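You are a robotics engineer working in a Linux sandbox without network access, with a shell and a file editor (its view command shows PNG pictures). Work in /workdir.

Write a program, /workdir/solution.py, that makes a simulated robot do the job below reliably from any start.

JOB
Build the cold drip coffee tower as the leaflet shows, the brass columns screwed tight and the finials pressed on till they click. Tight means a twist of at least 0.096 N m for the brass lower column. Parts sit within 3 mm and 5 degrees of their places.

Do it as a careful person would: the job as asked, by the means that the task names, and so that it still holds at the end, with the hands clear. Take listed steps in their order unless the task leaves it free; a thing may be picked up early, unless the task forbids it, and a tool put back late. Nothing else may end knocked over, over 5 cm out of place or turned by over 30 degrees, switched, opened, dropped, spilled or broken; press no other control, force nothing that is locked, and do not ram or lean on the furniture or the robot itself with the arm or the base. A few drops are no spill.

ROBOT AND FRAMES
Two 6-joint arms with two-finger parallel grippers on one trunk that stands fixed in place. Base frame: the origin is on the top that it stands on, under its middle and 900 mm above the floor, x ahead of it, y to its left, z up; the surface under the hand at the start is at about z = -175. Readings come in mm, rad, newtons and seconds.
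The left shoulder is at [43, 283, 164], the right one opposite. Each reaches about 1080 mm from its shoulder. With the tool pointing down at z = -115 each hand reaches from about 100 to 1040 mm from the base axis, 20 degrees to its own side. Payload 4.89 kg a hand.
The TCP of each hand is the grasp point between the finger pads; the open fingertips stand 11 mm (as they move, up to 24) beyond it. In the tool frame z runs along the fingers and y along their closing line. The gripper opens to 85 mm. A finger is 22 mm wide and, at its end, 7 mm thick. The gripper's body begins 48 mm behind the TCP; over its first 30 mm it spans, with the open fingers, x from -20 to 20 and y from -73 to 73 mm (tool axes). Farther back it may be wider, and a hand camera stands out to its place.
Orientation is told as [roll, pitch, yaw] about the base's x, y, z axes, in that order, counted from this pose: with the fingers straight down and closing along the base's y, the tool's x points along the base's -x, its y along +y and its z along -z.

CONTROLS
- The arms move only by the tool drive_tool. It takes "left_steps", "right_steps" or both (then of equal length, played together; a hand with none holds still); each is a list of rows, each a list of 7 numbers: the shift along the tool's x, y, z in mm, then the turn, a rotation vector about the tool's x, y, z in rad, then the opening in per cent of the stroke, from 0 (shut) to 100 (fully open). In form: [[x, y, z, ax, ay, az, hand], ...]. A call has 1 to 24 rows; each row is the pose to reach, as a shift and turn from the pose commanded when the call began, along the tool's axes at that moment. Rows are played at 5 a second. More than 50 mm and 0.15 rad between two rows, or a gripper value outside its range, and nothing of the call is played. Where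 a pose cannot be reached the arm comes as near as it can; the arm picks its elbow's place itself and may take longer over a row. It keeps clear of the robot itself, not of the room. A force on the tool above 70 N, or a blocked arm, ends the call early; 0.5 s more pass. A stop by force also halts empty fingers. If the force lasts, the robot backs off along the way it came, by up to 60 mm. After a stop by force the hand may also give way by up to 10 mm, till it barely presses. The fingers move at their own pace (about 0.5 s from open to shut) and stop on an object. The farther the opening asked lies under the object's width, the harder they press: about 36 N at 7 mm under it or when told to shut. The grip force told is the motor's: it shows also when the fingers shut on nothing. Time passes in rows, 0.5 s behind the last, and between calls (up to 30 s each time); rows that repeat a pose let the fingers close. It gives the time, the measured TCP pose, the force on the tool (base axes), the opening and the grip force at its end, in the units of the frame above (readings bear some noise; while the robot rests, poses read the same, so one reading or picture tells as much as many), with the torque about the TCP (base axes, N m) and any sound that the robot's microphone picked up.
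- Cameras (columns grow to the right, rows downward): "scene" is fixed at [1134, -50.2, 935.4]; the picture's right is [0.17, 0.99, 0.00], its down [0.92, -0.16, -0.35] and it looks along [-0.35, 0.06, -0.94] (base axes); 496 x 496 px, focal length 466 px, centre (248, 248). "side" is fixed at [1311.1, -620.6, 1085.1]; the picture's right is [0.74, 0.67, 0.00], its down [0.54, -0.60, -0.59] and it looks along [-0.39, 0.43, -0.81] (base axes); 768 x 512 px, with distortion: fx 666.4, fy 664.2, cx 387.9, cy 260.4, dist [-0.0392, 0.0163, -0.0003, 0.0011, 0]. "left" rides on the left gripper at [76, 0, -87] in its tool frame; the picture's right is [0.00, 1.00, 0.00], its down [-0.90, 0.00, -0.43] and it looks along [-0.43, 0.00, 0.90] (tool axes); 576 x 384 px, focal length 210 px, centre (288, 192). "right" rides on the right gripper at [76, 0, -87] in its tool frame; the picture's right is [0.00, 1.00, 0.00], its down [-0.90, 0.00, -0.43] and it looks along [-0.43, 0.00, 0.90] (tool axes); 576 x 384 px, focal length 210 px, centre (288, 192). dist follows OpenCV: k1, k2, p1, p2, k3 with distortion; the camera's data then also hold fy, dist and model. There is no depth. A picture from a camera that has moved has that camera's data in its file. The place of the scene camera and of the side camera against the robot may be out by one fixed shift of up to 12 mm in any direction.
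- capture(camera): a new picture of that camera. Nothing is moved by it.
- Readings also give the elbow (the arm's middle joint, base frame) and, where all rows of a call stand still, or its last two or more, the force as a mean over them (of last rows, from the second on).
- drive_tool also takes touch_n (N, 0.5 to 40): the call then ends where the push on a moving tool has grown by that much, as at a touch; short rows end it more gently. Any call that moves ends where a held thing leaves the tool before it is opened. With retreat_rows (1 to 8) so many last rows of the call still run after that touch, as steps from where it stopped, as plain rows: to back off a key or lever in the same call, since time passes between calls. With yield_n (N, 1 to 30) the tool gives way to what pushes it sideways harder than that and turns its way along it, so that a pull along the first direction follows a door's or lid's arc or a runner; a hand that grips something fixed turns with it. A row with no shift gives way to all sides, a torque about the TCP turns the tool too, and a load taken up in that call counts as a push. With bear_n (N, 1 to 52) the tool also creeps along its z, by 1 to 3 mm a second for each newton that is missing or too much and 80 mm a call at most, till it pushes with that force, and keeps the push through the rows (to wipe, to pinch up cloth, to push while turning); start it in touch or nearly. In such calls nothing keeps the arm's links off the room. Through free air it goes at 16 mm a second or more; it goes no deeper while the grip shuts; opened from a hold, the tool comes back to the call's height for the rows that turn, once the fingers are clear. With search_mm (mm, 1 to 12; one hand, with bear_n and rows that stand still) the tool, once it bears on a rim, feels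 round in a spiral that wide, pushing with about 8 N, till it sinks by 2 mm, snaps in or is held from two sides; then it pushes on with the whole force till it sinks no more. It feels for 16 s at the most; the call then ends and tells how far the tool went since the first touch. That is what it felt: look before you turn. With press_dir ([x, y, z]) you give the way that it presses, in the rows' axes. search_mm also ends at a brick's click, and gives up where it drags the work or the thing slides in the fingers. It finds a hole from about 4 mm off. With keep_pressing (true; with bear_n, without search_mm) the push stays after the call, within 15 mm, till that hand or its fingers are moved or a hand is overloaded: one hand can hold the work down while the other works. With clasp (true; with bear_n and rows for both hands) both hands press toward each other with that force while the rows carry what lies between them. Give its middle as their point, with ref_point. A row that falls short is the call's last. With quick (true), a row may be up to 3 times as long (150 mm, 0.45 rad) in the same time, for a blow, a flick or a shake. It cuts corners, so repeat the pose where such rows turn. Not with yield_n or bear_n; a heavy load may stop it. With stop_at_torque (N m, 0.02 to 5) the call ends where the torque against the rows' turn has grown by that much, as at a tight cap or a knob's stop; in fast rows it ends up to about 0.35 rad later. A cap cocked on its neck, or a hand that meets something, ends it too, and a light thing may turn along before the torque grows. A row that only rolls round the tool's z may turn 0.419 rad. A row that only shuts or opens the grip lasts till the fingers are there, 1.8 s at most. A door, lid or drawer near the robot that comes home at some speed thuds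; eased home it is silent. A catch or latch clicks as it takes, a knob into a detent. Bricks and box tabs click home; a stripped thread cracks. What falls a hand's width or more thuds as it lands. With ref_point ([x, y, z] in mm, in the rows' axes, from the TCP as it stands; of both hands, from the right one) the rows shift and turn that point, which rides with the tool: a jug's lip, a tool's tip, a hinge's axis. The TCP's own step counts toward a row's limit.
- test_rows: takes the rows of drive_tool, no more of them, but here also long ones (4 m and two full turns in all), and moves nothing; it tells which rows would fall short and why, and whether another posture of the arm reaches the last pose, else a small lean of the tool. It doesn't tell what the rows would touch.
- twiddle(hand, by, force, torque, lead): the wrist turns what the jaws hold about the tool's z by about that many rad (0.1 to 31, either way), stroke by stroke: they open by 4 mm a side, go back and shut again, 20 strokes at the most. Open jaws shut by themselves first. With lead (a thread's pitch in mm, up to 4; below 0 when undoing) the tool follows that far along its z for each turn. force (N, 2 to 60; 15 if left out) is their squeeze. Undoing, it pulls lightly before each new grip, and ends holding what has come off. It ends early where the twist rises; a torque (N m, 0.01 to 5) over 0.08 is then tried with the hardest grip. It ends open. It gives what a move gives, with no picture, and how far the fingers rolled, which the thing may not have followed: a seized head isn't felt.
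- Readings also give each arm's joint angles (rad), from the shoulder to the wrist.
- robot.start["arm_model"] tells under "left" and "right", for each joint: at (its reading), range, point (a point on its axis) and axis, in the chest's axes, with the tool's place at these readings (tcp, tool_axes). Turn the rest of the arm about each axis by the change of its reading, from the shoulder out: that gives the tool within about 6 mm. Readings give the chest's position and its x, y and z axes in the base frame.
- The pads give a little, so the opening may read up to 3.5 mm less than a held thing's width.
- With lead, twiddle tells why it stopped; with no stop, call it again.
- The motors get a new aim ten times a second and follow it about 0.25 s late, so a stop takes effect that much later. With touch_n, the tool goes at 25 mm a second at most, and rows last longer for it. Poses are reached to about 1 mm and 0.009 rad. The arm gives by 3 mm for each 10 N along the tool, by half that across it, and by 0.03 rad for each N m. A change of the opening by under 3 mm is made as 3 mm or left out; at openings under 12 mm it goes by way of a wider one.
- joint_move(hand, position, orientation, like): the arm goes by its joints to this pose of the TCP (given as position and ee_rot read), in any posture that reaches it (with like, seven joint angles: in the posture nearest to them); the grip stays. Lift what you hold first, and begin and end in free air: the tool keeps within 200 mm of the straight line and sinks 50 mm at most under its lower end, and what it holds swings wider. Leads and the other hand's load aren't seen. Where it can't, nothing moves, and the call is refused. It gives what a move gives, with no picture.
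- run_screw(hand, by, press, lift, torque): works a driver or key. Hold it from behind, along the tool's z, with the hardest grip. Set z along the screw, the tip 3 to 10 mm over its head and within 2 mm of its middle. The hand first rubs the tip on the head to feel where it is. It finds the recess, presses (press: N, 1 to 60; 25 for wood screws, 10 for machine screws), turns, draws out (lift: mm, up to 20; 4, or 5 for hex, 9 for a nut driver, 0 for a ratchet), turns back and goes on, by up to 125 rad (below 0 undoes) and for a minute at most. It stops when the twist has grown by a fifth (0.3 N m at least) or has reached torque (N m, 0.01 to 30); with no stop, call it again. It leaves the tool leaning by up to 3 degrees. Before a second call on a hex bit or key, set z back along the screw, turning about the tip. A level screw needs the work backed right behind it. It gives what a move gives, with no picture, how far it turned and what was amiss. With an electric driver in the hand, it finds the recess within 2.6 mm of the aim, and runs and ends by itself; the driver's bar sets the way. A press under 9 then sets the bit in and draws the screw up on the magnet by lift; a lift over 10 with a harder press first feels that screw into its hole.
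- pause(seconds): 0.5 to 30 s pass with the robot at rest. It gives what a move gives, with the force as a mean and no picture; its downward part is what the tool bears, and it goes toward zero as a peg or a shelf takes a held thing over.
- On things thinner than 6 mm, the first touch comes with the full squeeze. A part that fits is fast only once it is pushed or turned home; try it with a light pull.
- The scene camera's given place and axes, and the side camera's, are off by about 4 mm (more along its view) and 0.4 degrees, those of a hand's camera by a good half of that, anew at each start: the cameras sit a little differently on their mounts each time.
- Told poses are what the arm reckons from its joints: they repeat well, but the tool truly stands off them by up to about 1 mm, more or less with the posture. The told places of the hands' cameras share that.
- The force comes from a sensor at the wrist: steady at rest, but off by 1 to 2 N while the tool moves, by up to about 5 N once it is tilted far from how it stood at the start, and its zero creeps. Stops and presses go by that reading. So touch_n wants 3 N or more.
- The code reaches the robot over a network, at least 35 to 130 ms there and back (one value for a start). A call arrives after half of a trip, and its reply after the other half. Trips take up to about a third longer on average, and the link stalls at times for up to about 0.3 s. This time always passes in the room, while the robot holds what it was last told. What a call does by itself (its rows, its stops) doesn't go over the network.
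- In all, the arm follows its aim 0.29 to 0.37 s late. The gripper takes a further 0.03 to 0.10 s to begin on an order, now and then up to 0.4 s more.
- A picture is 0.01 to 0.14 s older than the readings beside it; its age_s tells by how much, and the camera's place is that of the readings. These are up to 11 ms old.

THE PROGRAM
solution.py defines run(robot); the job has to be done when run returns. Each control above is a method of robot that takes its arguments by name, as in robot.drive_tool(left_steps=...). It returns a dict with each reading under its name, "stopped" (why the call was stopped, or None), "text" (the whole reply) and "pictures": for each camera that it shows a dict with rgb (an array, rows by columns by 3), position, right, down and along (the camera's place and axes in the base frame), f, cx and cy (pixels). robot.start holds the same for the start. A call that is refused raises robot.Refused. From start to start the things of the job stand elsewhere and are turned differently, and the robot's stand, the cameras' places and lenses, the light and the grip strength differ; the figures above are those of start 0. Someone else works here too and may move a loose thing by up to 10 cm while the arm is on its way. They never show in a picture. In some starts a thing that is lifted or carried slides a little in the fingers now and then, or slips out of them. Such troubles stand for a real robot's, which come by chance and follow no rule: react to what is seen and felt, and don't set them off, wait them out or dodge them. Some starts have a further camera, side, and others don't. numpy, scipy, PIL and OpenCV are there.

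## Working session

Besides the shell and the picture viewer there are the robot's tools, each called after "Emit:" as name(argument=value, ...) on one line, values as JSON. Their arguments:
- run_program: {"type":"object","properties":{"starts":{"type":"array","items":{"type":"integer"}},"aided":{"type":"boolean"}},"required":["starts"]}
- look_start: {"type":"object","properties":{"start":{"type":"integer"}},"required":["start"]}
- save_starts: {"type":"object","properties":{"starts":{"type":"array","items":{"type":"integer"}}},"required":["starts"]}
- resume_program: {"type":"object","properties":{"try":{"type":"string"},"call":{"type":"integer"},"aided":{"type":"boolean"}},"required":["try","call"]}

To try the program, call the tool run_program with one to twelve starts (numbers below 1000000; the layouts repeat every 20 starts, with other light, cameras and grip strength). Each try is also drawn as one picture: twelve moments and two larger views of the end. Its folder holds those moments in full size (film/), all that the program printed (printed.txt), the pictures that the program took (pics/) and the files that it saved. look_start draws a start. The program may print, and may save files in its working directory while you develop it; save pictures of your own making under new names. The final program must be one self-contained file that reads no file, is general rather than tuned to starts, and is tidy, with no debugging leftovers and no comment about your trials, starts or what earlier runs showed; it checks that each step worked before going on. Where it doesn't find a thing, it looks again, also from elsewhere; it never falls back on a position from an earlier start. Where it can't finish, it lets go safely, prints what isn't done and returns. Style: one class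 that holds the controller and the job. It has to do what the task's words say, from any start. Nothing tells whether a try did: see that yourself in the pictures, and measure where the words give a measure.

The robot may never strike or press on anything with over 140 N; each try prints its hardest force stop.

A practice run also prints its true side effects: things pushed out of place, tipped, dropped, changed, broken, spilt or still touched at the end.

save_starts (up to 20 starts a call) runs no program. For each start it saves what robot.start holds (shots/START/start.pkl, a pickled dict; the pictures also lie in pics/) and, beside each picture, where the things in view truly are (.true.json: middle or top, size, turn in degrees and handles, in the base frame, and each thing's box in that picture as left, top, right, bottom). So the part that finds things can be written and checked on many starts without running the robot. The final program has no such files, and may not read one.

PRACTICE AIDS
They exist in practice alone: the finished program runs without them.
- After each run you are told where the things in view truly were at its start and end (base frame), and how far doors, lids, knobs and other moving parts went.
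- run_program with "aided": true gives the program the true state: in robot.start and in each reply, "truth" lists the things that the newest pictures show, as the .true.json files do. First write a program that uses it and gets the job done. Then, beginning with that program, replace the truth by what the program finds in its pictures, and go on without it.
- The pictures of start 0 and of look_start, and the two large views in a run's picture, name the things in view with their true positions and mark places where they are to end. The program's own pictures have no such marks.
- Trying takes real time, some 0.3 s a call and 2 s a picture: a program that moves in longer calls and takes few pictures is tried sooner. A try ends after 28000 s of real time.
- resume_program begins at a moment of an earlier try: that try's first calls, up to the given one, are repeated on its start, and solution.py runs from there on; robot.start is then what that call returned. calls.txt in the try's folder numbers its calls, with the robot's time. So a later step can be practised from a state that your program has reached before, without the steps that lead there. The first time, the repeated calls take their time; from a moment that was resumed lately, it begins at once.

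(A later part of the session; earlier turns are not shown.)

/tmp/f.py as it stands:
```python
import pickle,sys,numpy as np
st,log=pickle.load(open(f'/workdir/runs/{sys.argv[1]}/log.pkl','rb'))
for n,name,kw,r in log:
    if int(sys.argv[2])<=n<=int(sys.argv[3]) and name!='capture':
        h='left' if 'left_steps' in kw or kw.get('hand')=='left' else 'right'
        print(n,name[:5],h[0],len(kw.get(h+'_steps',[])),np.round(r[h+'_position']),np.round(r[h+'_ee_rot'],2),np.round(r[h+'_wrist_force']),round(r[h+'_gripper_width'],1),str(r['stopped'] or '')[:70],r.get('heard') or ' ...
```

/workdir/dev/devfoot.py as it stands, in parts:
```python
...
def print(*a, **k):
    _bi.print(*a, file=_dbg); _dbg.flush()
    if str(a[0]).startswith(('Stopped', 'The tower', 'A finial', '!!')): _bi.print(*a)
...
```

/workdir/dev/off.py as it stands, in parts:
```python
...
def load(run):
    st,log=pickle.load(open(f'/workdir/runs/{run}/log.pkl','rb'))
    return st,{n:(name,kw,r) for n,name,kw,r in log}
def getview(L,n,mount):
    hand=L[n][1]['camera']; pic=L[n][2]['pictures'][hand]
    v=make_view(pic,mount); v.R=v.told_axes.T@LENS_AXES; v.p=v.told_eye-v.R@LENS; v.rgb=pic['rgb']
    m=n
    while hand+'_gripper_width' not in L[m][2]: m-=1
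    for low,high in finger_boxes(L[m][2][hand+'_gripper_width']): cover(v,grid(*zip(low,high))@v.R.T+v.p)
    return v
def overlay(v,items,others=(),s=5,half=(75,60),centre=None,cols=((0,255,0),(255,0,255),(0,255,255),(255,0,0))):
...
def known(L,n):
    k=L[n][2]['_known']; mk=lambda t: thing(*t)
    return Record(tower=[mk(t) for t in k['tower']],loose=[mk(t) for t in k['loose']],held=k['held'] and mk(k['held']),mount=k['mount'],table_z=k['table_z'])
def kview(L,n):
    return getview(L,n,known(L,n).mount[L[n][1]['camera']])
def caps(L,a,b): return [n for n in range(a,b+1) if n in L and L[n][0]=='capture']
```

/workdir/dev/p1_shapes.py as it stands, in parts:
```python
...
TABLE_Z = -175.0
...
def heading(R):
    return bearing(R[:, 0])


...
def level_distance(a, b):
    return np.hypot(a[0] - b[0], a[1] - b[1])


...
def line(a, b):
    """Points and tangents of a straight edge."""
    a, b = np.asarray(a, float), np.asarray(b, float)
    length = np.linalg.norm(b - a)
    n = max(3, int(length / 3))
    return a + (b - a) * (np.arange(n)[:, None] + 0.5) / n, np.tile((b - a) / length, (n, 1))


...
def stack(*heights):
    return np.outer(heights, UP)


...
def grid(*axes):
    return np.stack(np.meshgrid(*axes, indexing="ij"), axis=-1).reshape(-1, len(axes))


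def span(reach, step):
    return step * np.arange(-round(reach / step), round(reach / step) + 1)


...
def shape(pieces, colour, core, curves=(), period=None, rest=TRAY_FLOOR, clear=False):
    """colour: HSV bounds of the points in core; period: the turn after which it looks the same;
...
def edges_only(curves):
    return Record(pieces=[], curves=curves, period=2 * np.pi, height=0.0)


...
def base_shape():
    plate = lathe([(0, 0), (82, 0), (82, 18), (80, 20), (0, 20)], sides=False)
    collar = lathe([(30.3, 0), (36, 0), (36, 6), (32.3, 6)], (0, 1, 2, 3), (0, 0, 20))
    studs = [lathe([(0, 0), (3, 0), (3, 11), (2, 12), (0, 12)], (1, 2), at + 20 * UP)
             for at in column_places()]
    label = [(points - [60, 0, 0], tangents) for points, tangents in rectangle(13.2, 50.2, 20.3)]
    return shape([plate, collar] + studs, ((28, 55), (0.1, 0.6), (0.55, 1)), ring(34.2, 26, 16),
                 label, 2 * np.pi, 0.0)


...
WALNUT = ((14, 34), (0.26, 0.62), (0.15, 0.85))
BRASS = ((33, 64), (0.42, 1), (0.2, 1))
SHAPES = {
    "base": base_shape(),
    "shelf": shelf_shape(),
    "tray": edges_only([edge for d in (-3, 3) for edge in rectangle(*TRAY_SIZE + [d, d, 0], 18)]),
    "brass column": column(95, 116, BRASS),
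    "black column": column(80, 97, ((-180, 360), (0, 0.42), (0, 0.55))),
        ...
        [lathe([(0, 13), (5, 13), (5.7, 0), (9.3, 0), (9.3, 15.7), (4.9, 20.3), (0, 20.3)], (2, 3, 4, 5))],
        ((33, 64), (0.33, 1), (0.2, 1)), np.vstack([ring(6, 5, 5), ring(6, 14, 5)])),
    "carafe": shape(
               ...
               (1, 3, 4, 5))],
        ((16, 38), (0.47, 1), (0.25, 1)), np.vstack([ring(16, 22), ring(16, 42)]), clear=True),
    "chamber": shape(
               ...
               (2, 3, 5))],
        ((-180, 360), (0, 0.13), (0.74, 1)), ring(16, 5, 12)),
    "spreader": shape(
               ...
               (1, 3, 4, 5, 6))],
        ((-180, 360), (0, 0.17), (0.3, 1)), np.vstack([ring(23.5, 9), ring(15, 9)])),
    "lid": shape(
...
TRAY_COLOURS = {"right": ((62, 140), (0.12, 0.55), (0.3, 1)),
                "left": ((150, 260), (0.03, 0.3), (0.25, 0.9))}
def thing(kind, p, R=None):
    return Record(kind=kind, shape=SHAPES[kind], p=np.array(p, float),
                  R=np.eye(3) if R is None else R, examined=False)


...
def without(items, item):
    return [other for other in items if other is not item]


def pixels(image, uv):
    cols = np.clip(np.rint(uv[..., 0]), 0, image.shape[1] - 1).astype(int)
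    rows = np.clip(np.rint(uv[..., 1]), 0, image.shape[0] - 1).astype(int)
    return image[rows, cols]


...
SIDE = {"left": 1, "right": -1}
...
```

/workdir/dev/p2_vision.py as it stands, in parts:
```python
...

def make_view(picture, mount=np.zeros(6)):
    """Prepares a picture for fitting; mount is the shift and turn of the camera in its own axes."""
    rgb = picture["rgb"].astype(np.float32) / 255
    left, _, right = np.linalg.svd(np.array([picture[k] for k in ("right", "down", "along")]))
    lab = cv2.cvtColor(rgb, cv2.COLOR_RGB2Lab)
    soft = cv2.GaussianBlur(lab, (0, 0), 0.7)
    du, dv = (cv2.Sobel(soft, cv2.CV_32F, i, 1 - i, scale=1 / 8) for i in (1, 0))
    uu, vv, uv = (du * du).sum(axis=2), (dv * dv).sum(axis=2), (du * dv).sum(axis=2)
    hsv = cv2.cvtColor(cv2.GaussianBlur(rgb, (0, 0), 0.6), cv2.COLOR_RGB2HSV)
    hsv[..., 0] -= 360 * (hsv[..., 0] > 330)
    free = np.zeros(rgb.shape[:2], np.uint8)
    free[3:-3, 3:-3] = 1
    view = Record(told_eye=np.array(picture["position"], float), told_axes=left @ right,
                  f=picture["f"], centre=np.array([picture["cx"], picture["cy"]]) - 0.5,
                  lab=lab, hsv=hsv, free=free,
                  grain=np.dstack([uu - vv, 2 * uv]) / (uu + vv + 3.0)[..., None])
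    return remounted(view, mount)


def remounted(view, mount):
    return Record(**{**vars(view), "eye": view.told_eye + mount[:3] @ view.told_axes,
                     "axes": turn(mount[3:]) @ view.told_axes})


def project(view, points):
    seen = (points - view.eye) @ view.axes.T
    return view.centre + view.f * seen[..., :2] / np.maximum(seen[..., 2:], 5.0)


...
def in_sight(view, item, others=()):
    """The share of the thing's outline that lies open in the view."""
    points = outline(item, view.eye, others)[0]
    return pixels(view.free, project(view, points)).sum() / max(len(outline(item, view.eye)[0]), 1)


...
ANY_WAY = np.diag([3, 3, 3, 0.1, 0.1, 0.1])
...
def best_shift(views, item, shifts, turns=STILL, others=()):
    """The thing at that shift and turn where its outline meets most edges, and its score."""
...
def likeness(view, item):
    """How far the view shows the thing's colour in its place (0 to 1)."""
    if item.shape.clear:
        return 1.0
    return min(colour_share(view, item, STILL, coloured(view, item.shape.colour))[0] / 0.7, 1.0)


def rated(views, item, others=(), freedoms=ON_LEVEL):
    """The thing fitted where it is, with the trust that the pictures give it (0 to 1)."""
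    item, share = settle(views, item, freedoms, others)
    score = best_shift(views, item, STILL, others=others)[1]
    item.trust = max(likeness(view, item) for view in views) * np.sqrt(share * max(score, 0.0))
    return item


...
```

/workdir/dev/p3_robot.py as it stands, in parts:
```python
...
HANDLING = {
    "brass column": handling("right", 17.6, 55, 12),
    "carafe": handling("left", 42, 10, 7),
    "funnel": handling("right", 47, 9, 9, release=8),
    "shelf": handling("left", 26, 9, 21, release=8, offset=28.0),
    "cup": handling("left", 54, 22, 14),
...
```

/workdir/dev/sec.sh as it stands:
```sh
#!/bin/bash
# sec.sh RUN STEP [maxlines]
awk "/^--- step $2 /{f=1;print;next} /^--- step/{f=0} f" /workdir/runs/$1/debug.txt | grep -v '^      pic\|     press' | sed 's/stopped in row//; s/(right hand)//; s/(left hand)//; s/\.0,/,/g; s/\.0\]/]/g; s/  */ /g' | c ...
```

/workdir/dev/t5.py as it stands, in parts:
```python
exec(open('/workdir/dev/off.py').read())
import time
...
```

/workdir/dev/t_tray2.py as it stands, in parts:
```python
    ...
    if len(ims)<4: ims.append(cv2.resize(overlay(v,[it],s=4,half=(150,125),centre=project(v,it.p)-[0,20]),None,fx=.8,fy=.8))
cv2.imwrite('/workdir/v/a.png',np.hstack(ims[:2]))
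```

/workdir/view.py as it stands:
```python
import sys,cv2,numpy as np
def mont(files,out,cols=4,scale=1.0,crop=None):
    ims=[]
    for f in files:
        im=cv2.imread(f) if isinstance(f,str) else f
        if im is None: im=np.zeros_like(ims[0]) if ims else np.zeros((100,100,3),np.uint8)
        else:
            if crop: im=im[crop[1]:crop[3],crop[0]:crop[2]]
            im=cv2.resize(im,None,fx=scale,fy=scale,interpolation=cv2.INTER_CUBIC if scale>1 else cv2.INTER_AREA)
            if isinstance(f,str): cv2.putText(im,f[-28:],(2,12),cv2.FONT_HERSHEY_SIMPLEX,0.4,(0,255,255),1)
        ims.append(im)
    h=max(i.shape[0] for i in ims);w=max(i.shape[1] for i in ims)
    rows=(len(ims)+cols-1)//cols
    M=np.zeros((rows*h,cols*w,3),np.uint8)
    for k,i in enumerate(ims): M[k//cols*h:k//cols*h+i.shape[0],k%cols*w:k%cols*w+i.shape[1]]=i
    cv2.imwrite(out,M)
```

```bash
cd /workdir && cat > /tmp/e.py <<'E'
exec(open('/workdir/dev/off.py').read())
import time
C=np.array([(0,-212,0),(0,212,0),(-152,212,265),(-152,-212,265)],float)
SHAPES['leaflet']=edges_only([line(a,b) for a,b in zip(C,np.roll(C,1,axis=0))])
ims=[]
for k in range(20):
    p=pickle.load(open(f'/workdir/shots/{k}/start.pkl','rb'))['pictures']['scene']
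    v=make_view(p); t0=time.time()
    it,sc=best_shift([v],thing('leaflet',[500,230,-175]),grid(span(100,4),span(160,4),[0.]),stack(*span(0.26,0.02)))
    print(k,it.p,round(heading(it.R),2),round(sc,2),'%.1fs'%(time.time()-t0))
    im=p['rgb'][...,::-1].copy(); cv2.polylines(im,[np.int32(project(v,C@it.R.T+it.p))],True,(0,0,255),1)
    c=np.int32(project(v,it.p+[-76,0,130])); x=np.clip(c[0]-150,0,196); y=np.clip(c[1]-110,0,276)
    ims.append(im[y:y+220,x:x+300])
cv2.imwrite('/workdir/v/a.png',np.vstack([np.hstack(ims[i:i+5]) for i in range(0,20,5)]))
E
python3 /tmp/e.py
```

```text
0 [ 484.  258. -175.] 0.14 0.55 2.2s
1 [ 520.  198. -175.] -0.02 0.71 1.7s
2 [ 464.   86. -175.] -0.26 0.74 1.7s
3 [ 492.  250. -175.] 0.18 0.93 2.1s
4 [ 488.  182. -175.] -0.06 0.78 2.3s
5 [ 500.  250. -175.] 0.1 0.67 2.3s
6 [ 532.  282. -175.] 0.02 0.79 2.6s
7 [ 536.  230. -175.] 0.14 0.66 2.6s
8 [ 508.  178. -175.] -0.08 0.77 2.2s
9 [ 524.  242. -175.] 0.06 0.64 1.7s
10 [ 504.  258. -175.] -0.1 0.6 2.4s
11 [ 476.  174. -175.] -0.06 0.73 2.3s
12 [ 488.  234. -175.] 0.1 0.53 1.9s
13 [ 476.  210. -175.] -0.22 0.77 2.1s
14 [ 504.  218. -175.] -0.1 0.88 2.6s
15 [ 524.  138. -175.] 0.04 0.92 2.3s
16 [ 456.  134. -175.] -0.18 0.6 2.5s
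17 [ 444.  170. -175.] -0.18 0.81 2.4s
18 [ 512.  282. -175.] 0.02 0.73 2.3s
19 [ 476.  206. -175.] -0.26 0.68 1.9s
```

View /workdir/v/a.png

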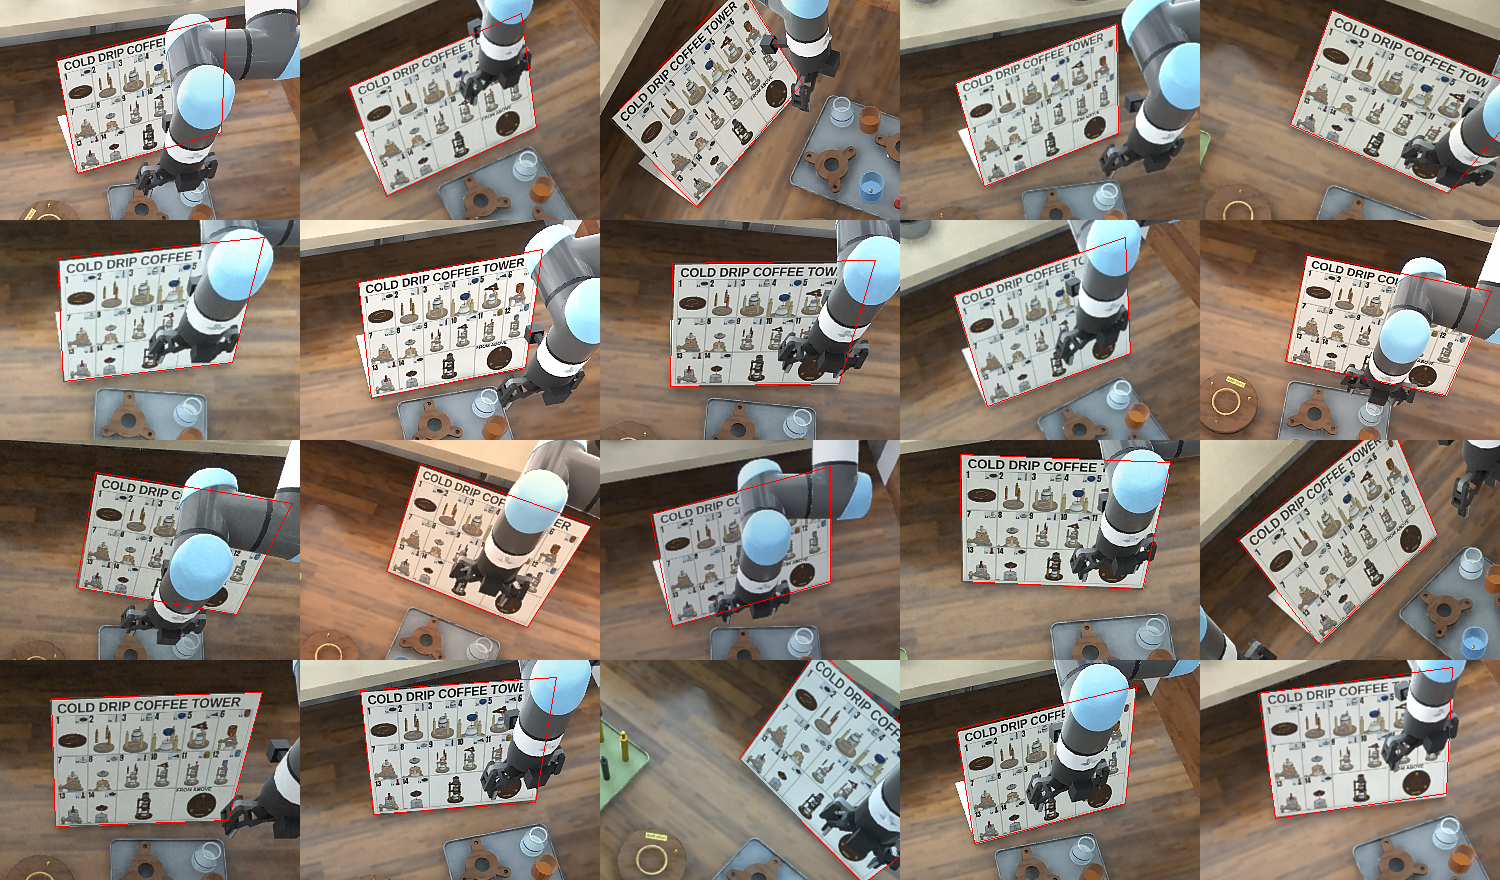

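```bash
cd /workdir && for s in 9 10 11 12 13; do dev/sec.sh 013_start141 $s 22; done
```

```text
--- step 9 spreader call 266 t 745.8 real 1314 cpu 131
 -- attempt 1 call 266
take spreader [ 819.4 -340.4 -171.5] 0.8 yaw 0.0 lean 0 room 10.0 cost 0.0 None
 width 14.1 None
 held [ 0.4 -0.1 35.3] was [ 0.2 -0. 35.3] tilt [-0. 0. -0.] 0.76 
carry spreader yaw 0.0 room 12.0
 held [ 0.3 -0.1 35.4] was [ 0.4 -0.1 35.3] tilt [ 0. -0.2 -0. ] 0.75 
 tower [0. 0.4 0. ] -0.002 0.71
 part cup [682.7 -48.9 -66. ] [-0.2 -0.5] -0.002 0.87
 touch 10 : the forc [-0.4 0.2 -0.3] [0.4, -0.6, -0.1]
 tower [0.1 0.1 0. ] 0.0 0.72
 part spreader [682.6 -49. -13. ] [-0.2 -0.2] 0.0 0.83
--- step 10 black column call 283 t 768.8 real 1351 cpu 132
 -- attempt 1 call 283
take black column [ 674.6 -255.6 -171.5] 0.91 yaw 0.0 lean 0 room 10.0 cost 0.0 None
 width 18.1 None
 held [ 0. -0.1 70.7] was [-0.4 -0. 70.7] tilt [0. 0. 0.] 0.86 
carry black column yaw -0.26 room 12.0
 held [ 0.1 -0.2 71.1] was [ 0. -0.1 70.7] tilt [-0. 0.2 0. ] 0.86 
 tower [0.3 0.3 0. ] 0.0 0.74
 part brass column [ 706.1 7.1 -155.5] [-0.2 0.1] 0.004 0.8
 touch 13 : the forc [ 0.1 -0. -0. ] [1.3, -1, 0.7]
 tower [ 0. -0.1 0. ] -0.001 0.75
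 part black column [706.1 7. -52.5] [-0. 0.1] -0.001 0.9
--- step 11 black column call 300 t 795.2 real 1388 cpu 132
 -- attempt 1 call 300
take black column [ 674.4 -340.4 -171.5] 0.84 yaw 0.0 lean 0 room 10.0 cost 0.0 None
 width 18.1 None
 held [-0.9 -0. 71.2] was [-1. -0. 71.2] tilt [-0. -0. 0.] 0.83 
carry black column yaw 0.0 room 12.0
 held [-1.1 -0. 71.5] was [-0.9 -0. 71.2] tilt [ 0. -0.1 0. ] 0.86 
 tower [ 0.2 -0.1 0. ] -0.003 0.83
 part brass column [ 623.7 -56.7 -155.5] [-0.4 -0.1] -0.006 0.87
 touch 12 : the forc [ 0.2 0.1 -0.2] [0.4, -0.2, 0.3]
 #313 drive_tool ['heard: thud']
 #314 drive_tool ['heard: thud']
 tower [-0. 0.3 0. ] 0.001 0.67
 part black column [623.6 -56.5 -52.5] [-0.1 -0. ] 0.001 0.84
--- step 12 black column call 317 t 823.6 real 1426 cpu 133
 -- attempt 1 call 317
take black column [ 674.3 -425.4 -171.5] 0.91 yaw 0.0 lean 0 room 10.0 cost 0.0 None
 width 18.1 None
 held [ 0.1 0. 70.9] was [ 0.2 -0. 70.9] tilt [-0. -0.1 -0. ] 0.91 
carry black column yaw -0.26 room 12.0
 held [ 0.1 -0. 71. ] was [ 0.1 0. 70.9] tilt [ 0. 0.1 -0. ] 0.9 
 tower [-0.3 0. 0. ] -0.001 0.54
 part brass column [ 719.8 -96.1 -155.5] [-0.1 0.2] -0.01 0.87
 touch 13 : the forc [ 1. 0.3 -0.2] [-0.5, -0.6, 0.2]
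 tower [ 0.1 -0.1 0. ] 0.003 0.54
 part black column [719.8 -96. -52.5] [-0.1 0.2] 0.003 0.95
--- step 13 shelf call 334 t 853.2 real 1465 cpu 133
 -- attempt 1 call 334
take shelf [ 785.7 292.5 -159.5] 0.93 yaw 0.49 lean 0 room 10.0 cost 1.0 None
 width 24.1 None
 held [ -0.2 -28. 23.2] was [ 0.4 -28. 23.2] tilt [ 0.1 -0.1 -0.1] 0.82 
carry shelf yaw 0.66 room 12.0
 held [ -0. -28. 22.8] was [ -0.2 -28. 23.2] tilt [-0.2 0.2 -0. ] 0.74 
 tower [-0.4 0.6 0. ] 0.01 0.8
 part black column [703.1 5.9 -52.5] [-2. -2.] 0.009 0.0
 part black column [622.6 -56.8 -52.5] [-0.5 -0.2] 0.013 0.0
 part black column [720.1 -95. -52.5] [0.2 0. ] 0.013 0.97
 touch 17 : the force [ 0.3 -0.3 -0.1] [-0.4, -0.6, 0.1]
 tower [ 0.1 -0. 0. ] -0.004 0.37
 tower moved [ 682.8 -48. -175.5] 0.0 0.37
 tower [-1.4 0.5 0. ] 0.011 0.33
 tower moved [ 680.4 -46.7 -175.5] 0.0 0.32
 tower [-0.7 3.7 0. ] 0.071 0.29
 tower moved [ 684. -42.7 -175.5] 0.06 0.31
Stopped: the tower is not to be seen. Not fitted: finial, finial, finial, chamber, valve, lid
!! end call 358 sim 913 real 1571 cpu 158
```

View /workdir/runs/013_start141/film.png

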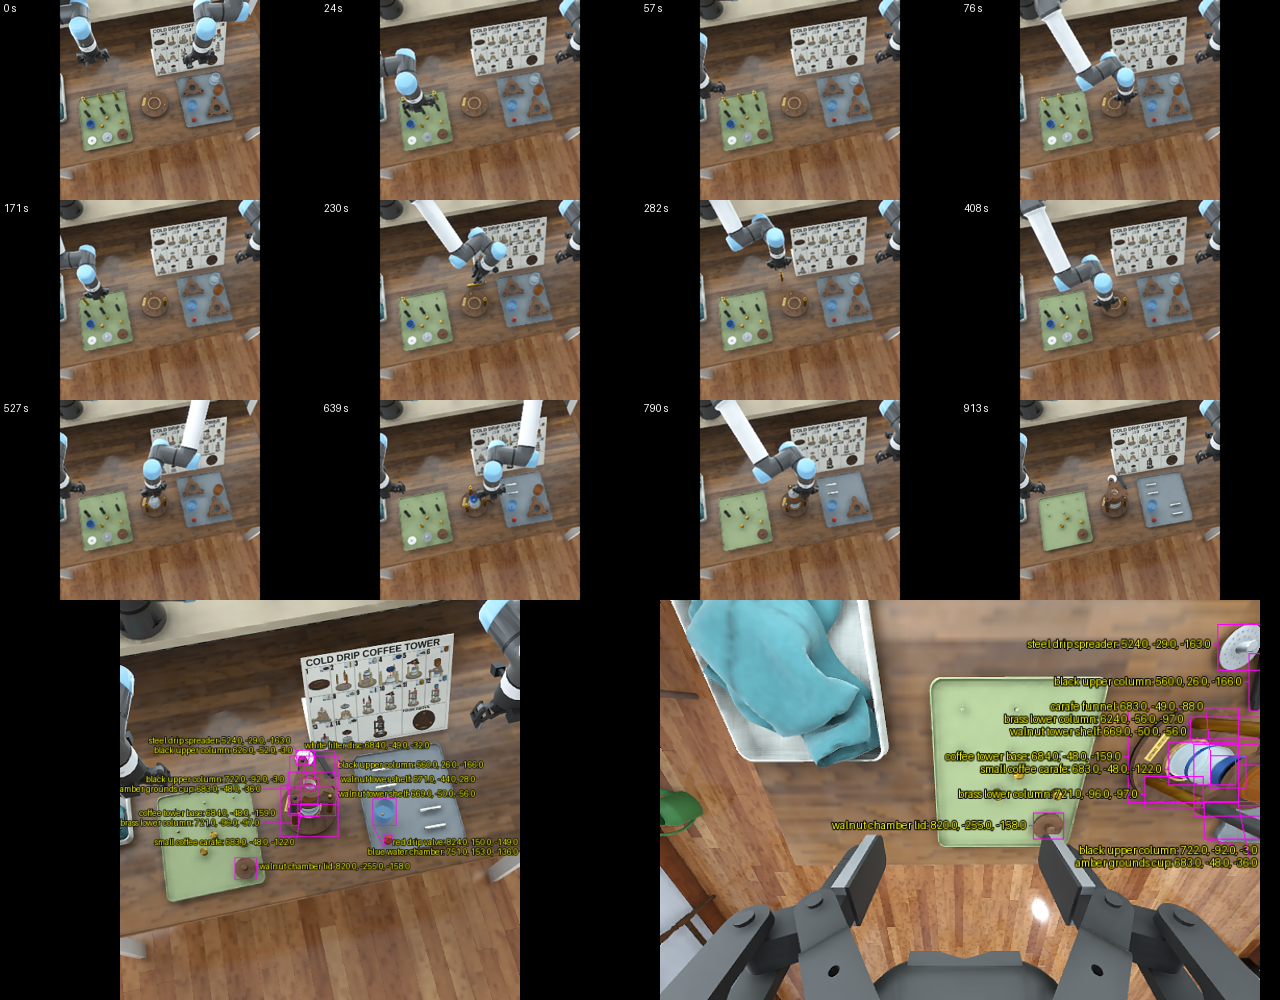

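```bash
cd /workdir && python3 /tmp/f.py 013_start141 300 317; cat > /tmp/h.py <<'E'
exec(open('/workdir/dev/off.py').read())
st,L=load('013_start141')
ims=[]
for n in caps(L,295,330):
    r=L[n][2]; print(n,[(t['name'][:7],np.round(t['centre']).tolist()) for t in r['truth'] if 'spreader' in t['name'] or 'black' in t['name']])
for n in caps(L,298,317):
    if np.linalg.norm(np.array(L[n][2]['pictures']['right']['position'])[1]+50)<130: ims.append(L[n][2]['pictures']['right']['rgb'][...,::-1])
cv2.imwrite('/workdir/v/a.png',np.hstack(ims[:3]))
for n in range(309,316):
    print(n,L[n][1] if L[n][0]=='capture' else {k:(np.round(v,1)[[0,-1]].tolist() if 'steps' in k else v) for k,v in L[n][1].items()})
E
python3 /tmp/h.py
```

```text
301 drive r 12 [ 675. -341.  -25.] [ 0. -0. -0.] [ 0. -0. -0.] 33.3  
303 drive r 1 [ 674. -340.  -25.] [0. 0. 0.] [-0. -0. -0.] 33.3  
304 drive r 16 [ 674. -340. -100.] [0. 0. 0.] [-0.  0.  0.] 33.3  
305 drive r 1 [ 674. -340. -100.] [0. 0. 0.] [-0.  0. -0.] 18.1  
307 drive r 2 [ 674. -340.  -80.] [0. 0. 0.] [-0. -0. -1.] 18.1  
308 drive r 18 [622. -57. 131.] [ 0. -0. -0.] [-0. -0. -1.] 18.1  
310 drive r 1 [622. -56. 131.] [-0.   -0.01 -0.  ] [ 0. -1. -1.] 18.1  
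311 drive r 19 [623. -57.  38.] [-0.   -0.01 -0.  ] [ 0. -1. -1.] 18.1  
312 drive r 14 [623. -56.  18.] [-0.   -0.01 -0.  ] [ 0. -0.  0.] 18.1 stopped in row 12 (right hand): the force on the tool changed by as mu 
313 drive r 1 [624. -57.  19.] [ 0.  0. -0.] [ 1. -1. -1.] 18.1  thud
314 drive r 1 [624. -57.  18.] [ 0.  0. -0.] [ 0. -0. -1.] 27.8  thud
315 drive r 6 [624. -57.  77.] [ 0.  0. -0.] [-0. -0. -0.] 27.8  
316 drive r 2 [624. -57. 102.] [ 0.  0. -0.] [-0. -1. -1.] 85.1  
300 [('black u', [675.0, -425.0, -122.0]), ('black u', [675.0, -340.0, -122.0]), ('black u', [706.0, 8.0, -3.0]), ('steel d', [683.0, -49.0, -1.0])]
302 [('black u', [675.0, -425.0, -122.0]), ('black u', [675.0, -340.0, -122.0]), ('black u', [706.0, 8.0, -3.0]), ('steel d', [683.0, -49.0, -1.0])]
306 [('black u', [675.0, -425.0, -122.0]), ('black u', [675.0, -340.0, -122.0]), ('black u', [706.0, 8.0, -3.0]), ('steel d', [683.0, -49.0, -1.0])]
309 [('black u', [675.0, -425.0, -122.0]), ('black u', [623.0, -57.0, 109.0]), ('black u', [706.0, 8.0, -3.0]), ('steel d', [683.0, -49.0, -1.0])]
317 [('black u', [675.0, -425.0, -122.0]), ('black u', [624.0, -56.0, -3.0]), ('black u', [560.0, 26.0, -166.0]), ('steel d', [524.0, -29.0, -163.0])]
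319 [('black u', [675.0, -425.0, -122.0]), ('black u', [624.0, -56.0, -3.0]), ('black u', [560.0, 26.0, -166.0]), ('steel d', [524.0, -29.0, -163.0])]
323 [('black u', [675.0, -425.0, -122.0]), ('black u', [624.0, -56.0, -3.0]), ('black u', [560.0, 26.0, -166.0]), ('steel d', [524.0, -29.0, -163.0])]
326 [('black u', [720.0, -97.0, 110.0]), ('black u', [624.0, -56.0, -3.0]), ('black u', [560.0, 26.0, -166.0]), ('steel d', [524.0, -29.0, -163.0])]
309 {'camera': 'right'}
310 {'right_steps': [[-0.5, 0.8, 0.0, 0.0, -0.0, -0.0, 0.0], [-0.5, 0.8, 0.0, 0.0, -0.0, -0.0, 0.0]]}
311 {'right_steps': [[-0.0, -0.0, 4.9, 0.0, -0.0, 0.0, 0.0], [-0.0, -0.0, 92.5, 0.0, -0.0, 0.0, 0.0]], 'touch_n': 5}
312 {'right_steps': [[0.0, -0.0, 2.0, -0.0, -0.0, 0.0, 0.0], [0.0, -0.0, 28.0, -0.0, -0.0, 0.0, 0.0]], 'touch_n': 4}
313 {'right_steps': [[0.2, -0.1, -0.2, -0.0, 0.0, 0.0, 0.0], [0.2, -0.1, -0.2, -0.0, 0.0, 0.0, 0.0]]}
314 {'right_steps': [[0.0, 0.0, 0.0, 0.0, 0.0, 0.0, 32.5], [0.0, 0.0, 0.0, 0.0, 0.0, 0.0, 32.5]]}
315 {'right_steps': [[0.0, 0.0, -9.7, 0.0, 0.0, 0.0, 32.5], [0.0, 0.0, -57.9, 0.0, 0.0, 0.0, 32.5]]}
```

View /workdir/v/a.png

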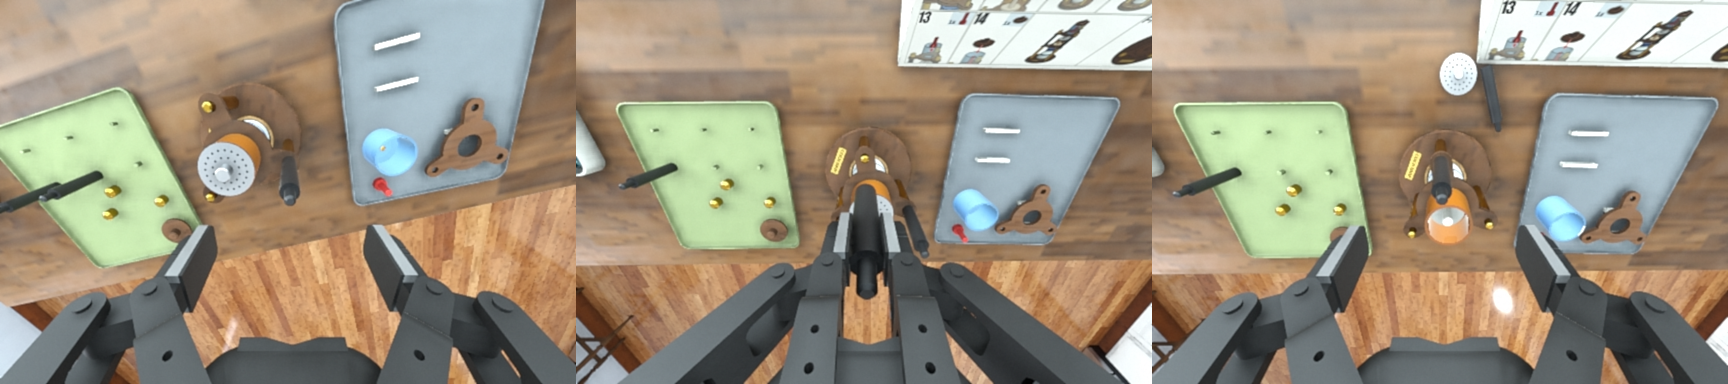

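```bash
cd /workdir && dev/sec.sh 013_start141 6 22; cat > /tmp/h.py <<'E'
exec(open('/workdir/dev/off.py').read())
st,L=load('013_start141')
last=None
for n in caps(L,185,330):
    r=L[n][2]; s=[(t['name'][:7],t['centre'],{k:v for k,v in t.items() if k not in('name','centre','box','handles','pixels')}) for t in r['truth'] if ('shelf' in t['name'] or 'cup' in t['name'] or 'base' in t['name']) and abs(t['centre'][1]+48)<60]
    if s!=last: print(n,s)
    last=s
E
python3 /tmp/h.py | cut -c1-420 | tail -14; grep -l thud runs/01[123]*/debug.txt | while read f; do echo $f $(grep -c thud $f) $(grep -c 'dropped at\|left the tool' $f); done
```

```text
--- step 6 shelf call 180 t 558.1 real 822 cpu 51
 -- attempt 1 call 180
take shelf [ 636.8 187.3 -159.5] 0.92 yaw 0.49 lean 0 room 10.0 cost 1.0 None
 width 24.1 None
 held [ -0. -28. 23.8] was [ 0.6 -28. 23.8] tilt [ 0.2 -0.1 -0.4] 0.86 
carry shelf yaw 0.65 room 12.0
!! dropped at [667.6, -27.2, 23.5] call 190
 -- attempt 2 call 192
 examined shelf [687.2 -47.6 -80.9] tilt 21.9 az 171 bottom -111.5 trust 0.15 5 views
 hunches [([643, 33, -168], 0, 0.58, 48), ([643, 32, -156], 0, 0.52, 45), ([643, 30, -136], 26, 0.44, 21), ([859, -50, -112], 52, 0.86, 6), ([848, -42, -100], 52, 0.8, 6)
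 examined shelf [ 643. 31.3 -154.3] tilt 15.3 az 119 bottom -174.9 trust 0.86 5 views
take shelf [ 643.6 30.4 -158.2] 0.9 yaw 0.05 lean 15 room 4.0 cost 0.1 None
 width 24.1 None
 held [ -0.2 -27.7 22.7] was [ -0.3 -28. 22.7] tilt [0. 0.1 0.1] 0.87 
carry shelf yaw 0.66 room 12.0
 held [ 0.1 -27.7 22.4] was [ -0.2 -27.7 22.7] tilt [-0. 0.3 -0.1] 0.68 
 tower [-0.3 0.1 0. ] 0.007 0.87
 part brass column [ 704.1 5.6 -155.5] [-2. -2.] 0.01 0.0
 part brass column [ 624.1 -56.4 -155.5] [-0.3 0.1] 0.004 1.0
 part brass column [ 720.6 -95.6 -155.5] [0. 0.] 0.0 0.98
 touch 16 : the force [0.4 0. 1.6] [0.3, -0.5, 0]
 tower [0.4 0.1 0. ] -0.002 0.73
187 [('coffee ', [684.0, -48.0, -159.0], {'size': [164.0, 164.0, 32.0], 'yaw': -22.0, 'tilt': 0, 'foot_top_z': [-175.0, -143.0]})]
223 [('coffee ', [684.0, -48.0, -159.0], {'size': [164.0, 164.0, 32.0], 'yaw': -22.0, 'tilt': 0, 'foot_top_z': [-175.0, -143.0]}), ('walnut ', [669.0, -50.0, 4.0], {'size': [130.0, 117.0, 8.0], 'yaw': 97.0, 'tilt': 1, 'foot_top_z': [-1.0, 9.0]})]
231 [('coffee ', [684.0, -48.0, -159.0], {'size': [164.0, 164.0, 32.0], 'yaw': -22.0, 'tilt': 0, 'foot_top_z': [-175.0, -143.0]}), ('walnut ', [669.0, -50.0, -56.0], {'size': [130.0, 117.0, 8.0], 'yaw': 98.0, 'tilt': 0, 'foot_top_z': [-60.0, -52.0]})]
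240 [('coffee ', [684.0, -48.0, -159.0], {'size': [164.0, 164.0, 32.0], 'yaw': -22.0, 'tilt': 0, 'foot_top_z': [-175.0, -143.0]}), ('walnut ', [669.0, -50.0, -56.0], {'size': [130.0, 117.0, 8.0], 'yaw': 98.0, 'tilt': 0, 'foot_top_z': [-60.0, -52.0]}), ('amber g', [684.0, -48.0, 18.0], {'size': [54.0, 54.0, 59.0], 'yaw': 89.0, 'tilt': 0, 'foot_top_z': [-11.0, 48.0]})]
248 [('coffee ', [684.0, -48.0, -159.0], {'size': [164.0, 164.0, 32.0], 'yaw': -22.0, 'tilt': 0, 'foot_top_z': [-175.0, -143.0]}), ('walnut ', [669.0, -50.0, -56.0], {'size': [130.0, 117.0, 8.0], 'yaw': 98.0, 'tilt': 0, 'foot_top_z': [-60.0, -52.0]}), ('amber g', [684.0, -47.0, -36.0], {'size': [54.0, 54.0, 59.0], 'yaw': 89.0, 'tilt': 0, 'foot_top_z': [-66.0, -7.0]})]
266 [('coffee ', [684.0, -48.0, -159.0], {'size': [164.0, 164.0, 32.0], 'yaw': -22.0, 'tilt': 0, 'foot_top_z': [-175.0, -143.0]}), ('walnut ', [669.0, -50.0, -56.0], {'size': [130.0, 117.0, 8.0], 'yaw': 98.0, 'tilt': 0, 'foot_top_z': [-60.0, -52.0]}), ('amber g', [683.0, -48.0, -36.0], {'size': [54.0, 54.0, 59.0], 'yaw': 89.0, 'tilt': 0, 'foot_top_z': [-66.0, -7.0]})]
300 [('coffee ', [684.0, -48.0, -159.0], {'size': [164.0, 164.0, 32.0], 'yaw': -22.0, 'tilt': 0, 'foot_top_z': [-175.0, -143.0]}), ('walnut ', [669.0, -50.0, -56.0], {'size': [130.0, 117.0, 8.0], 'yaw': 98.0, 'tilt': 0, 'foot_top_z': [-60.0, -52.0]}), ('amber g', [683.0, -49.0, -36.0], {'size': [54.0, 54.0, 59.0], 'yaw': 89.0, 'tilt': 0, 'foot_top_z': [-66.0, -7.0]})]
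317 [('coffee ', [684.0, -48.0, -159.0], {'size': [164.0, 164.0, 32.0], 'yaw': -22.0, 'tilt': 0, 'foot_top_z': [-175.0, -143.0]}), ('walnut ', [669.0, -50.0, -56.0], {'size': [130.0, 117.0, 8.0], 'yaw': 97.0, 'tilt': 0, 'foot_top_z': [-60.0, -52.0]}), ('amber g', [683.0, -48.0, -36.0], {'size': [54.0, 54.0, 59.0], 'yaw': 107.0, 'tilt': 0, 'foot_top_z': [-66.0, -7.0]})]
runs/011_start116/debug.txt 1 1
runs/012_start120/debug.txt 3 3
runs/012_start121/debug.txt 2 3
runs/012_start123/debug.txt 3 3
runs/012_start124/debug.txt 3 3
runs/012_start127/debug.txt 1 6
runs/012_start129/debug.txt 4 4
runs/012_start130/debug.txt 4 5
runs/012_start131/debug.txt 1 1
runs/013_start132/debug.txt 3 6
runs/013_start133/debug.txt 3 4
runs/013_start134/debug.txt 2 2
runs/013_start135/debug.txt 3 4
runs/013_start136/debug.txt 2 2
runs/013_start140/debug.txt 3 5
runs/013_start141/debug.txt 3 2
runs/013_start143/debug.txt 4 4
```

```bash
cd /workdir && for f in p1_shapes p2_vision p3_robot; do cp dev/$f.py dev/${f}_v013.txt; done && python3 - <<'E'
import re
p='/workdir/dev/p2_vision.py'; s=open(p).read()
old=s[s.index('def make_view'):s.index('def remounted')]
new='''WOOD = np.array([0.52, 0.40, 0.30])
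TABLE_TOP = grid(np.arange(250, 880, 15), span(600, 15), [TABLE_Z])


def make_view(picture, mount=np.zeros(6)):
    """Prepares a picture for fitting; mount is the shift and turn of the camera in its own axes."""
    rgb = picture["rgb"].astype(np.float32) / 255
    left, _, right = np.linalg.svd(np.array([picture[k] for k in ("right", "down", "along")]))
    lab = cv2.cvtColor(rgb, cv2.COLOR_RGB2Lab)
    soft = cv2.GaussianBlur(lab, (0, 0), 0.7)
    du, dv = (cv2.Sobel(soft, cv2.CV_32F, i, 1 - i, scale=1 / 8) for i in (1, 0))
    uu, vv, uv = (du * du).sum(axis=2), (dv * dv).sum(axis=2), (du * dv).sum(axis=2)
    free = np.zeros(rgb.shape[:2], np.uint8)
    free[3:-3, 3:-3] = 1
    view = remounted(Record(told_eye=np.array(picture["position"], float), told_axes=left @ right,
                            f=picture["f"], centre=np.array([picture["cx"], picture["cy"]]) - 0.5,
                            grain=np.dstack([uu - vv, 2 * uv]) / (uu + vv + 3.0)[..., None],
                            lab=lab, free=free), mount)
    view.hsv = cv2.cvtColor(cv2.GaussianBlur(balanced(view, rgb), (0, 0), 0.6), cv2.COLOR_RGB2HSV)
    view.hsv[..., 0] -= 360 * (view.hsv[..., 0] > 330)
    return view


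def balanced(view, rgb):
    """The picture without its colour cast, as told by the table's wood."""
    uv = project(view, TABLE_TOP)
    r, g, b = colours = pixels(rgb, uv[pixels(view.free, uv) > 0]).T
    wood = colours[:, (r > 0.2) & (g < 0.9 * r) & (b < 0.75 * r) & (b < g)]
    if wood.shape[1] < 30:
        return rgb
    gain = np.float32(WOOD / np.median(wood, axis=1))
    return np.minimum(rgb * gain, gain.min()) / np.sqrt(gain[1])


'''
s=s.replace(old,new); open(p,'w').write(s)
E
cat > /tmp/g.py <<'E'
exec(open('/workdir/dev/off.py').read())
import glob,os,collections
out=collections.defaultdict(list)
for d in sorted(glob.glob('/workdir/runs/01[123]_start*')):
    run=os.path.basename(d)
    try: st,L=load(run)
    except: continue
    ns=caps(L,1,45)
    n0=[n for n in ns if L[n][1]['camera']=='left'][-1]+1
    n0=[n for n in ns if n>=n0][0]; K=known(L,n0)
    items=K.loose+K.tower
    if not any(i.kind=='filter' for i in items):
        tr=[t for t in st['truth'] if 'filter' in t['name']][0]; items.append(thing('filter',[*tr['centre'][:2],-171]))
    trays={}
    for l in open(d+'/debug.txt'):
        import re
        m=re.match(r'tray (\w+) \(array\(\[(.*?)\]\), np.float64\((.*?)\)',l)
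        if m: trays[m.group(1)]=np.array([float(x) for x in m.group(2).split(',')])
    trays.setdefault('left',np.array([730,[i for i in items if i.kind=='cup'][0].p[1]-80,-175]))
    for hand in SIDE:
        hs=[n for n in ns if L[n][1]['camera']==hand and n<n0]
        for n in (hs[0],hs[5]):
            v=getview(L,n,K.mount[hand])
            for it in items:
                if (it.kind=='base')!=(n==hs[0]) or (it.kind!='base' and HANDLING[it.kind].hand!=hand): continue
                uv=project(v,it.shape.core@it.R.T+it.p); f=pixels(v.free,uv)>0
                if f.mean()>.8: out[it.kind].append((run,pixels(v.hsv,uv[f])))
            if n==hs[5]:
                uv=project(v,trays[hand]+grid(span(110,10),span(90,10),[4])); h=pixels(v.hsv,uv[pixels(v.free,uv)>0]); m=np.median(h,axis=0)
                out['tray '+hand].append((run,h[(abs(h-m)<[60,.1,.2]).all(axis=1)]))
pickle.dump(dict(out),open('/tmp/cols.pkl','wb'))
E
python3 /tmp/g.py; cat > /tmp/i.py <<'E'
exec(open('/workdir/dev/off.py').read())
out=pickle.load(open('/tmp/cols.pkl','rb'))
np.set_printoptions(suppress=True)
for k,l in out.items():
    b=np.array(TRAY_COLOURS[k[5:]] if k.startswith('tray') else SHAPES[k].colour)
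    lo=np.array([np.percentile(h,15,axis=0) for r,h in l]).min(axis=0); hi=np.array([np.percentile(h,85,axis=0) for r,h in l]).max(axis=0)
    sh=sorted((round(float(((h>=b[:,0])&(h<=b[:,1])).all(axis=1).mean()),2),r[-3:]) for r,h in l)
    print(k,len(l),'H %.0f-%.0f S %.2f-%.2f V %.2f-%.2f'%tuple(np.c_[lo,hi].ravel()),b.ravel().tolist(),sh[:3])
E
python3 /tmp/i.py
```

```text
base 56 H 34-59 S 0.16-0.43 V 0.66-0.95 [28.0, 55.0, 0.1, 0.6, 0.55, 1.0] [(0.38, '135'), (0.75, '120'), (0.75, '142')]
shelf 56 H 23-28 S 0.38-0.48 V 0.41-0.63 [14.0, 34.0, 0.26, 0.62, 0.15, 0.85] [(1.0, '104'), (1.0, '104'), (1.0, '113')]
chamber 28 H 205-213 S 0.39-0.54 V 0.52-0.97 [198.0, 216.0, 0.26, 0.64, 0.3, 1.0] [(0.95, '134'), (1.0, '104'), (1.0, '113')]
carafe 28 H 186-204 S 0.09-0.17 V 0.64-0.96 [-180.0, 360.0, 0.0, 0.3, 0.42, 1.0] [(1.0, '104'), (1.0, '113'), (1.0, '115')]
valve 26 H 1-3 S 0.64-0.73 V 0.47-0.83 [-15.0, 12.0, 0.4, 1.0, 0.2, 1.0] [(1.0, '104'), (1.0, '113'), (1.0, '115')]
cup 28 H 24-30 S 0.50-0.83 V 0.52-0.75 [16.0, 38.0, 0.47, 1.0, 0.25, 1.0] [(0.95, '115'), (0.95, '122'), (1.0, '104')]
tray left 28 H 190-207 S 0.09-0.16 V 0.48-0.74 [150.0, 260.0, 0.03, 0.3, 0.25, 0.9] [(0.98, '134'), (1.0, '104'), (1.0, '113')]
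brass column 56 H 41-64 S 0.43-0.89 V 0.34-0.68 [33.0, 64.0, 0.42, 1.0, 0.2, 1.0] [(0.86, '137'), (0.93, '104'), (1.0, '104')]
funnel 28 H 215-220 S 0.59-0.75 V 0.46-0.82 [212.0, 232.0, 0.48, 1.0, 0.15, 1.0] [(0.93, '127'), (0.93, '136'), (1.0, '104')]
black column 84 H 81-220 S 0.04-0.25 V 0.15-0.48 [-180.0, 360.0, 0.0, 0.42, 0.0, 0.55] [(0.93, '121'), (1.0, '104'), (1.0, '104')]
filter 28 H 34-304 S 0.00-0.08 V 0.87-1.04 [-180.0, 360.0, 0.0, 0.13, 0.74, 1.0] [(0.0, '130'), (0.08, '143'), (0.17, '104')]
spreader 28 H 169-226 S 0.02-0.11 V 0.61-0.82 [-180.0, 360.0, 0.0, 0.17, 0.3, 1.0] [(1.0, '104'), (1.0, '113'), (1.0, '115')]
finial 84 H 42-184 S 0.11-0.85 V 0.22-0.98 [33.0, 64.0, 0.33, 1.0, 0.2, 1.0] [(0.2, '129'), (0.8, '127'), (0.8, '132')]
lid 28 H 23-27 S 0.39-0.47 V 0.36-0.59 [14.0, 34.0, 0.26, 0.62, 0.15, 0.85] [(1.0, '104'), (1.0, '113'), (1.0, '115')]
tray right 28 H 82-94 S 0.22-0.27 V 0.54-0.83 [62.0, 140.0, 0.12, 0.55, 0.3, 1.0] [(1.0, '104'), (1.0, '113'), (1.0, '115')]
```

```bash
cd /workdir && python3 - <<'E'
p='/workdir/dev/p2_vision.py'; s=open(p).read()
s=s.replace("    return np.minimum(rgb * gain, gain.min()) / np.sqrt(gain[1])","    return np.minimum(np.minimum(rgb * gain, gain.min()) / np.sqrt(gain[1]), 1)")
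open(p,'w').write(s)
p='/workdir/dev/p1_shapes.py'; s=open(p).read()
s=s.replace("((28, 55), (0.1, 0.6), (0.55, 1))","((26, 68), (0.08, 0.6), (0.5, 1))")
s=s.replace("BRASS = ((33, 64), (0.42, 1), (0.2, 1))","BRASS = ((33, 68), (0.38, 1), (0.2, 1))")
s=s.replace("((33, 64), (0.33, 1), (0.2, 1))","((33, 68), (0.33, 1), (0.2, 1))")
s=s.replace("((-180, 360), (0, 0.13), (0.74, 1))","((-180, 360), (0, 0.16), (0.7, 1))")
s=s.replace("((-180, 360), (0, 0.17), (0.3, 1))","((-180, 360), (0, 0.2), (0.3, 1))")
s=s.replace("((16, 38), (0.47, 1), (0.25, 1))","((16, 38), (0.45, 1), (0.25, 1))")
open(p,'w').write(s)
E
cat > /tmp/j.py <<'E'
exec(open('/workdir/dev/off.py').read())
import glob,os,collections
res=collections.defaultdict(list)
for d in sorted(glob.glob('/workdir/runs/01[23]_start*')):
    run=os.path.basename(d)
    st,L=load(run); cs=caps(L,1,700)
    for a,b in zip(cs,cs[1:]):
        Ka=known(L,a); 
        if not (9<=len(Ka.tower)<=13) or Ka.held or L[a][1]['camera']!='right': continue
        v=kview(L,a)
        if level_distance(v.p,Ka.tower[-1].p)>8 or v.p[2]>130: continue
        tw=known(L,b).tower
        if len(tw)!=len(Ka.tower): continue
        for it in tw[9:-1]:
            o=without(tw,it); s=in_sight(v,it,o); t=rated([v],it,o).trust
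            res[it.kind].append((round(float(t),2),round(float(s),2),run[-3:],a))
for k,l in res.items():
    print(k,len(l),'sight min',sorted(x[1] for x in l)[:6],'low trust',sorted(l)[:12])
st,L=load('013_start138')
K=known(L,185); vs=[kview(L,n) for n in caps(L,184,193)]
it=thing('filter',[756,-53,-47]); o=K.tower
print([round(likeness(v,it),2) for v in vs],[round(in_sight(v,it,o),2) for v in vs],rated(vs,it,o,ANY_WAY).trust,[round(rated([v],it,o).trust,2) for v in vs])
cv2.imwrite('/workdir/v/a.png',np.hstack([overlay(v,[it],o,s=3,half=(50,50)) for v in vs]))
E
python3 /tmp/j.py
```

```text
spreader 36 sight min [0.96, 0.96, 0.96, 0.96, 0.97, 0.97] low trust [(0.16, 0.97, '141', 317), (0.4, 1.0, '141', 334), (0.78, 0.97, '123', 280), (0.8, 0.98, '120', 298), (0.8, 1.0, '130', 285), (0.81, 0.96, '132', 441), (0.81, 1.0, '133', 352), (0.82, 0.97, '125', 266), (0.82, 0.99, '127', 291), (0.82, 1.0, '130', 268), (0.82, 1.0, '135', 398), (0.83, 0.96, '140', 304)]
black column 36 sight min [0.32, 0.37, 0.39, 0.43, 0.47, 0.48] low trust [(0.0, 0.57, '141', 317), (0.02, 1.0, '141', 334), (0.62, 0.32, '125', 283), (0.68, 1.0, '141', 334), (0.69, 1.0, '127', 325), (0.69, 1.0, '133', 369), (0.7, 1.0, '139', 231), (0.71, 0.47, '140', 321), (0.71, 1.0, '140', 321), (0.72, 1.0, '135', 415), (0.74, 1.0, '123', 314), (0.75, 0.37, '140', 304)]
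[np.float64(0.95), np.float64(0.6), np.float64(0.24), np.float64(0.36), np.float64(0.71)] [np.float64(1.0), np.float64(0.43), np.float64(0.46), np.float64(0.44), np.float64(1.0)] 0.7554629547323414 [np.float64(0.84), np.float64(0.44), np.float64(0.16), np.float64(0.26), np.float64(0.65)]
```

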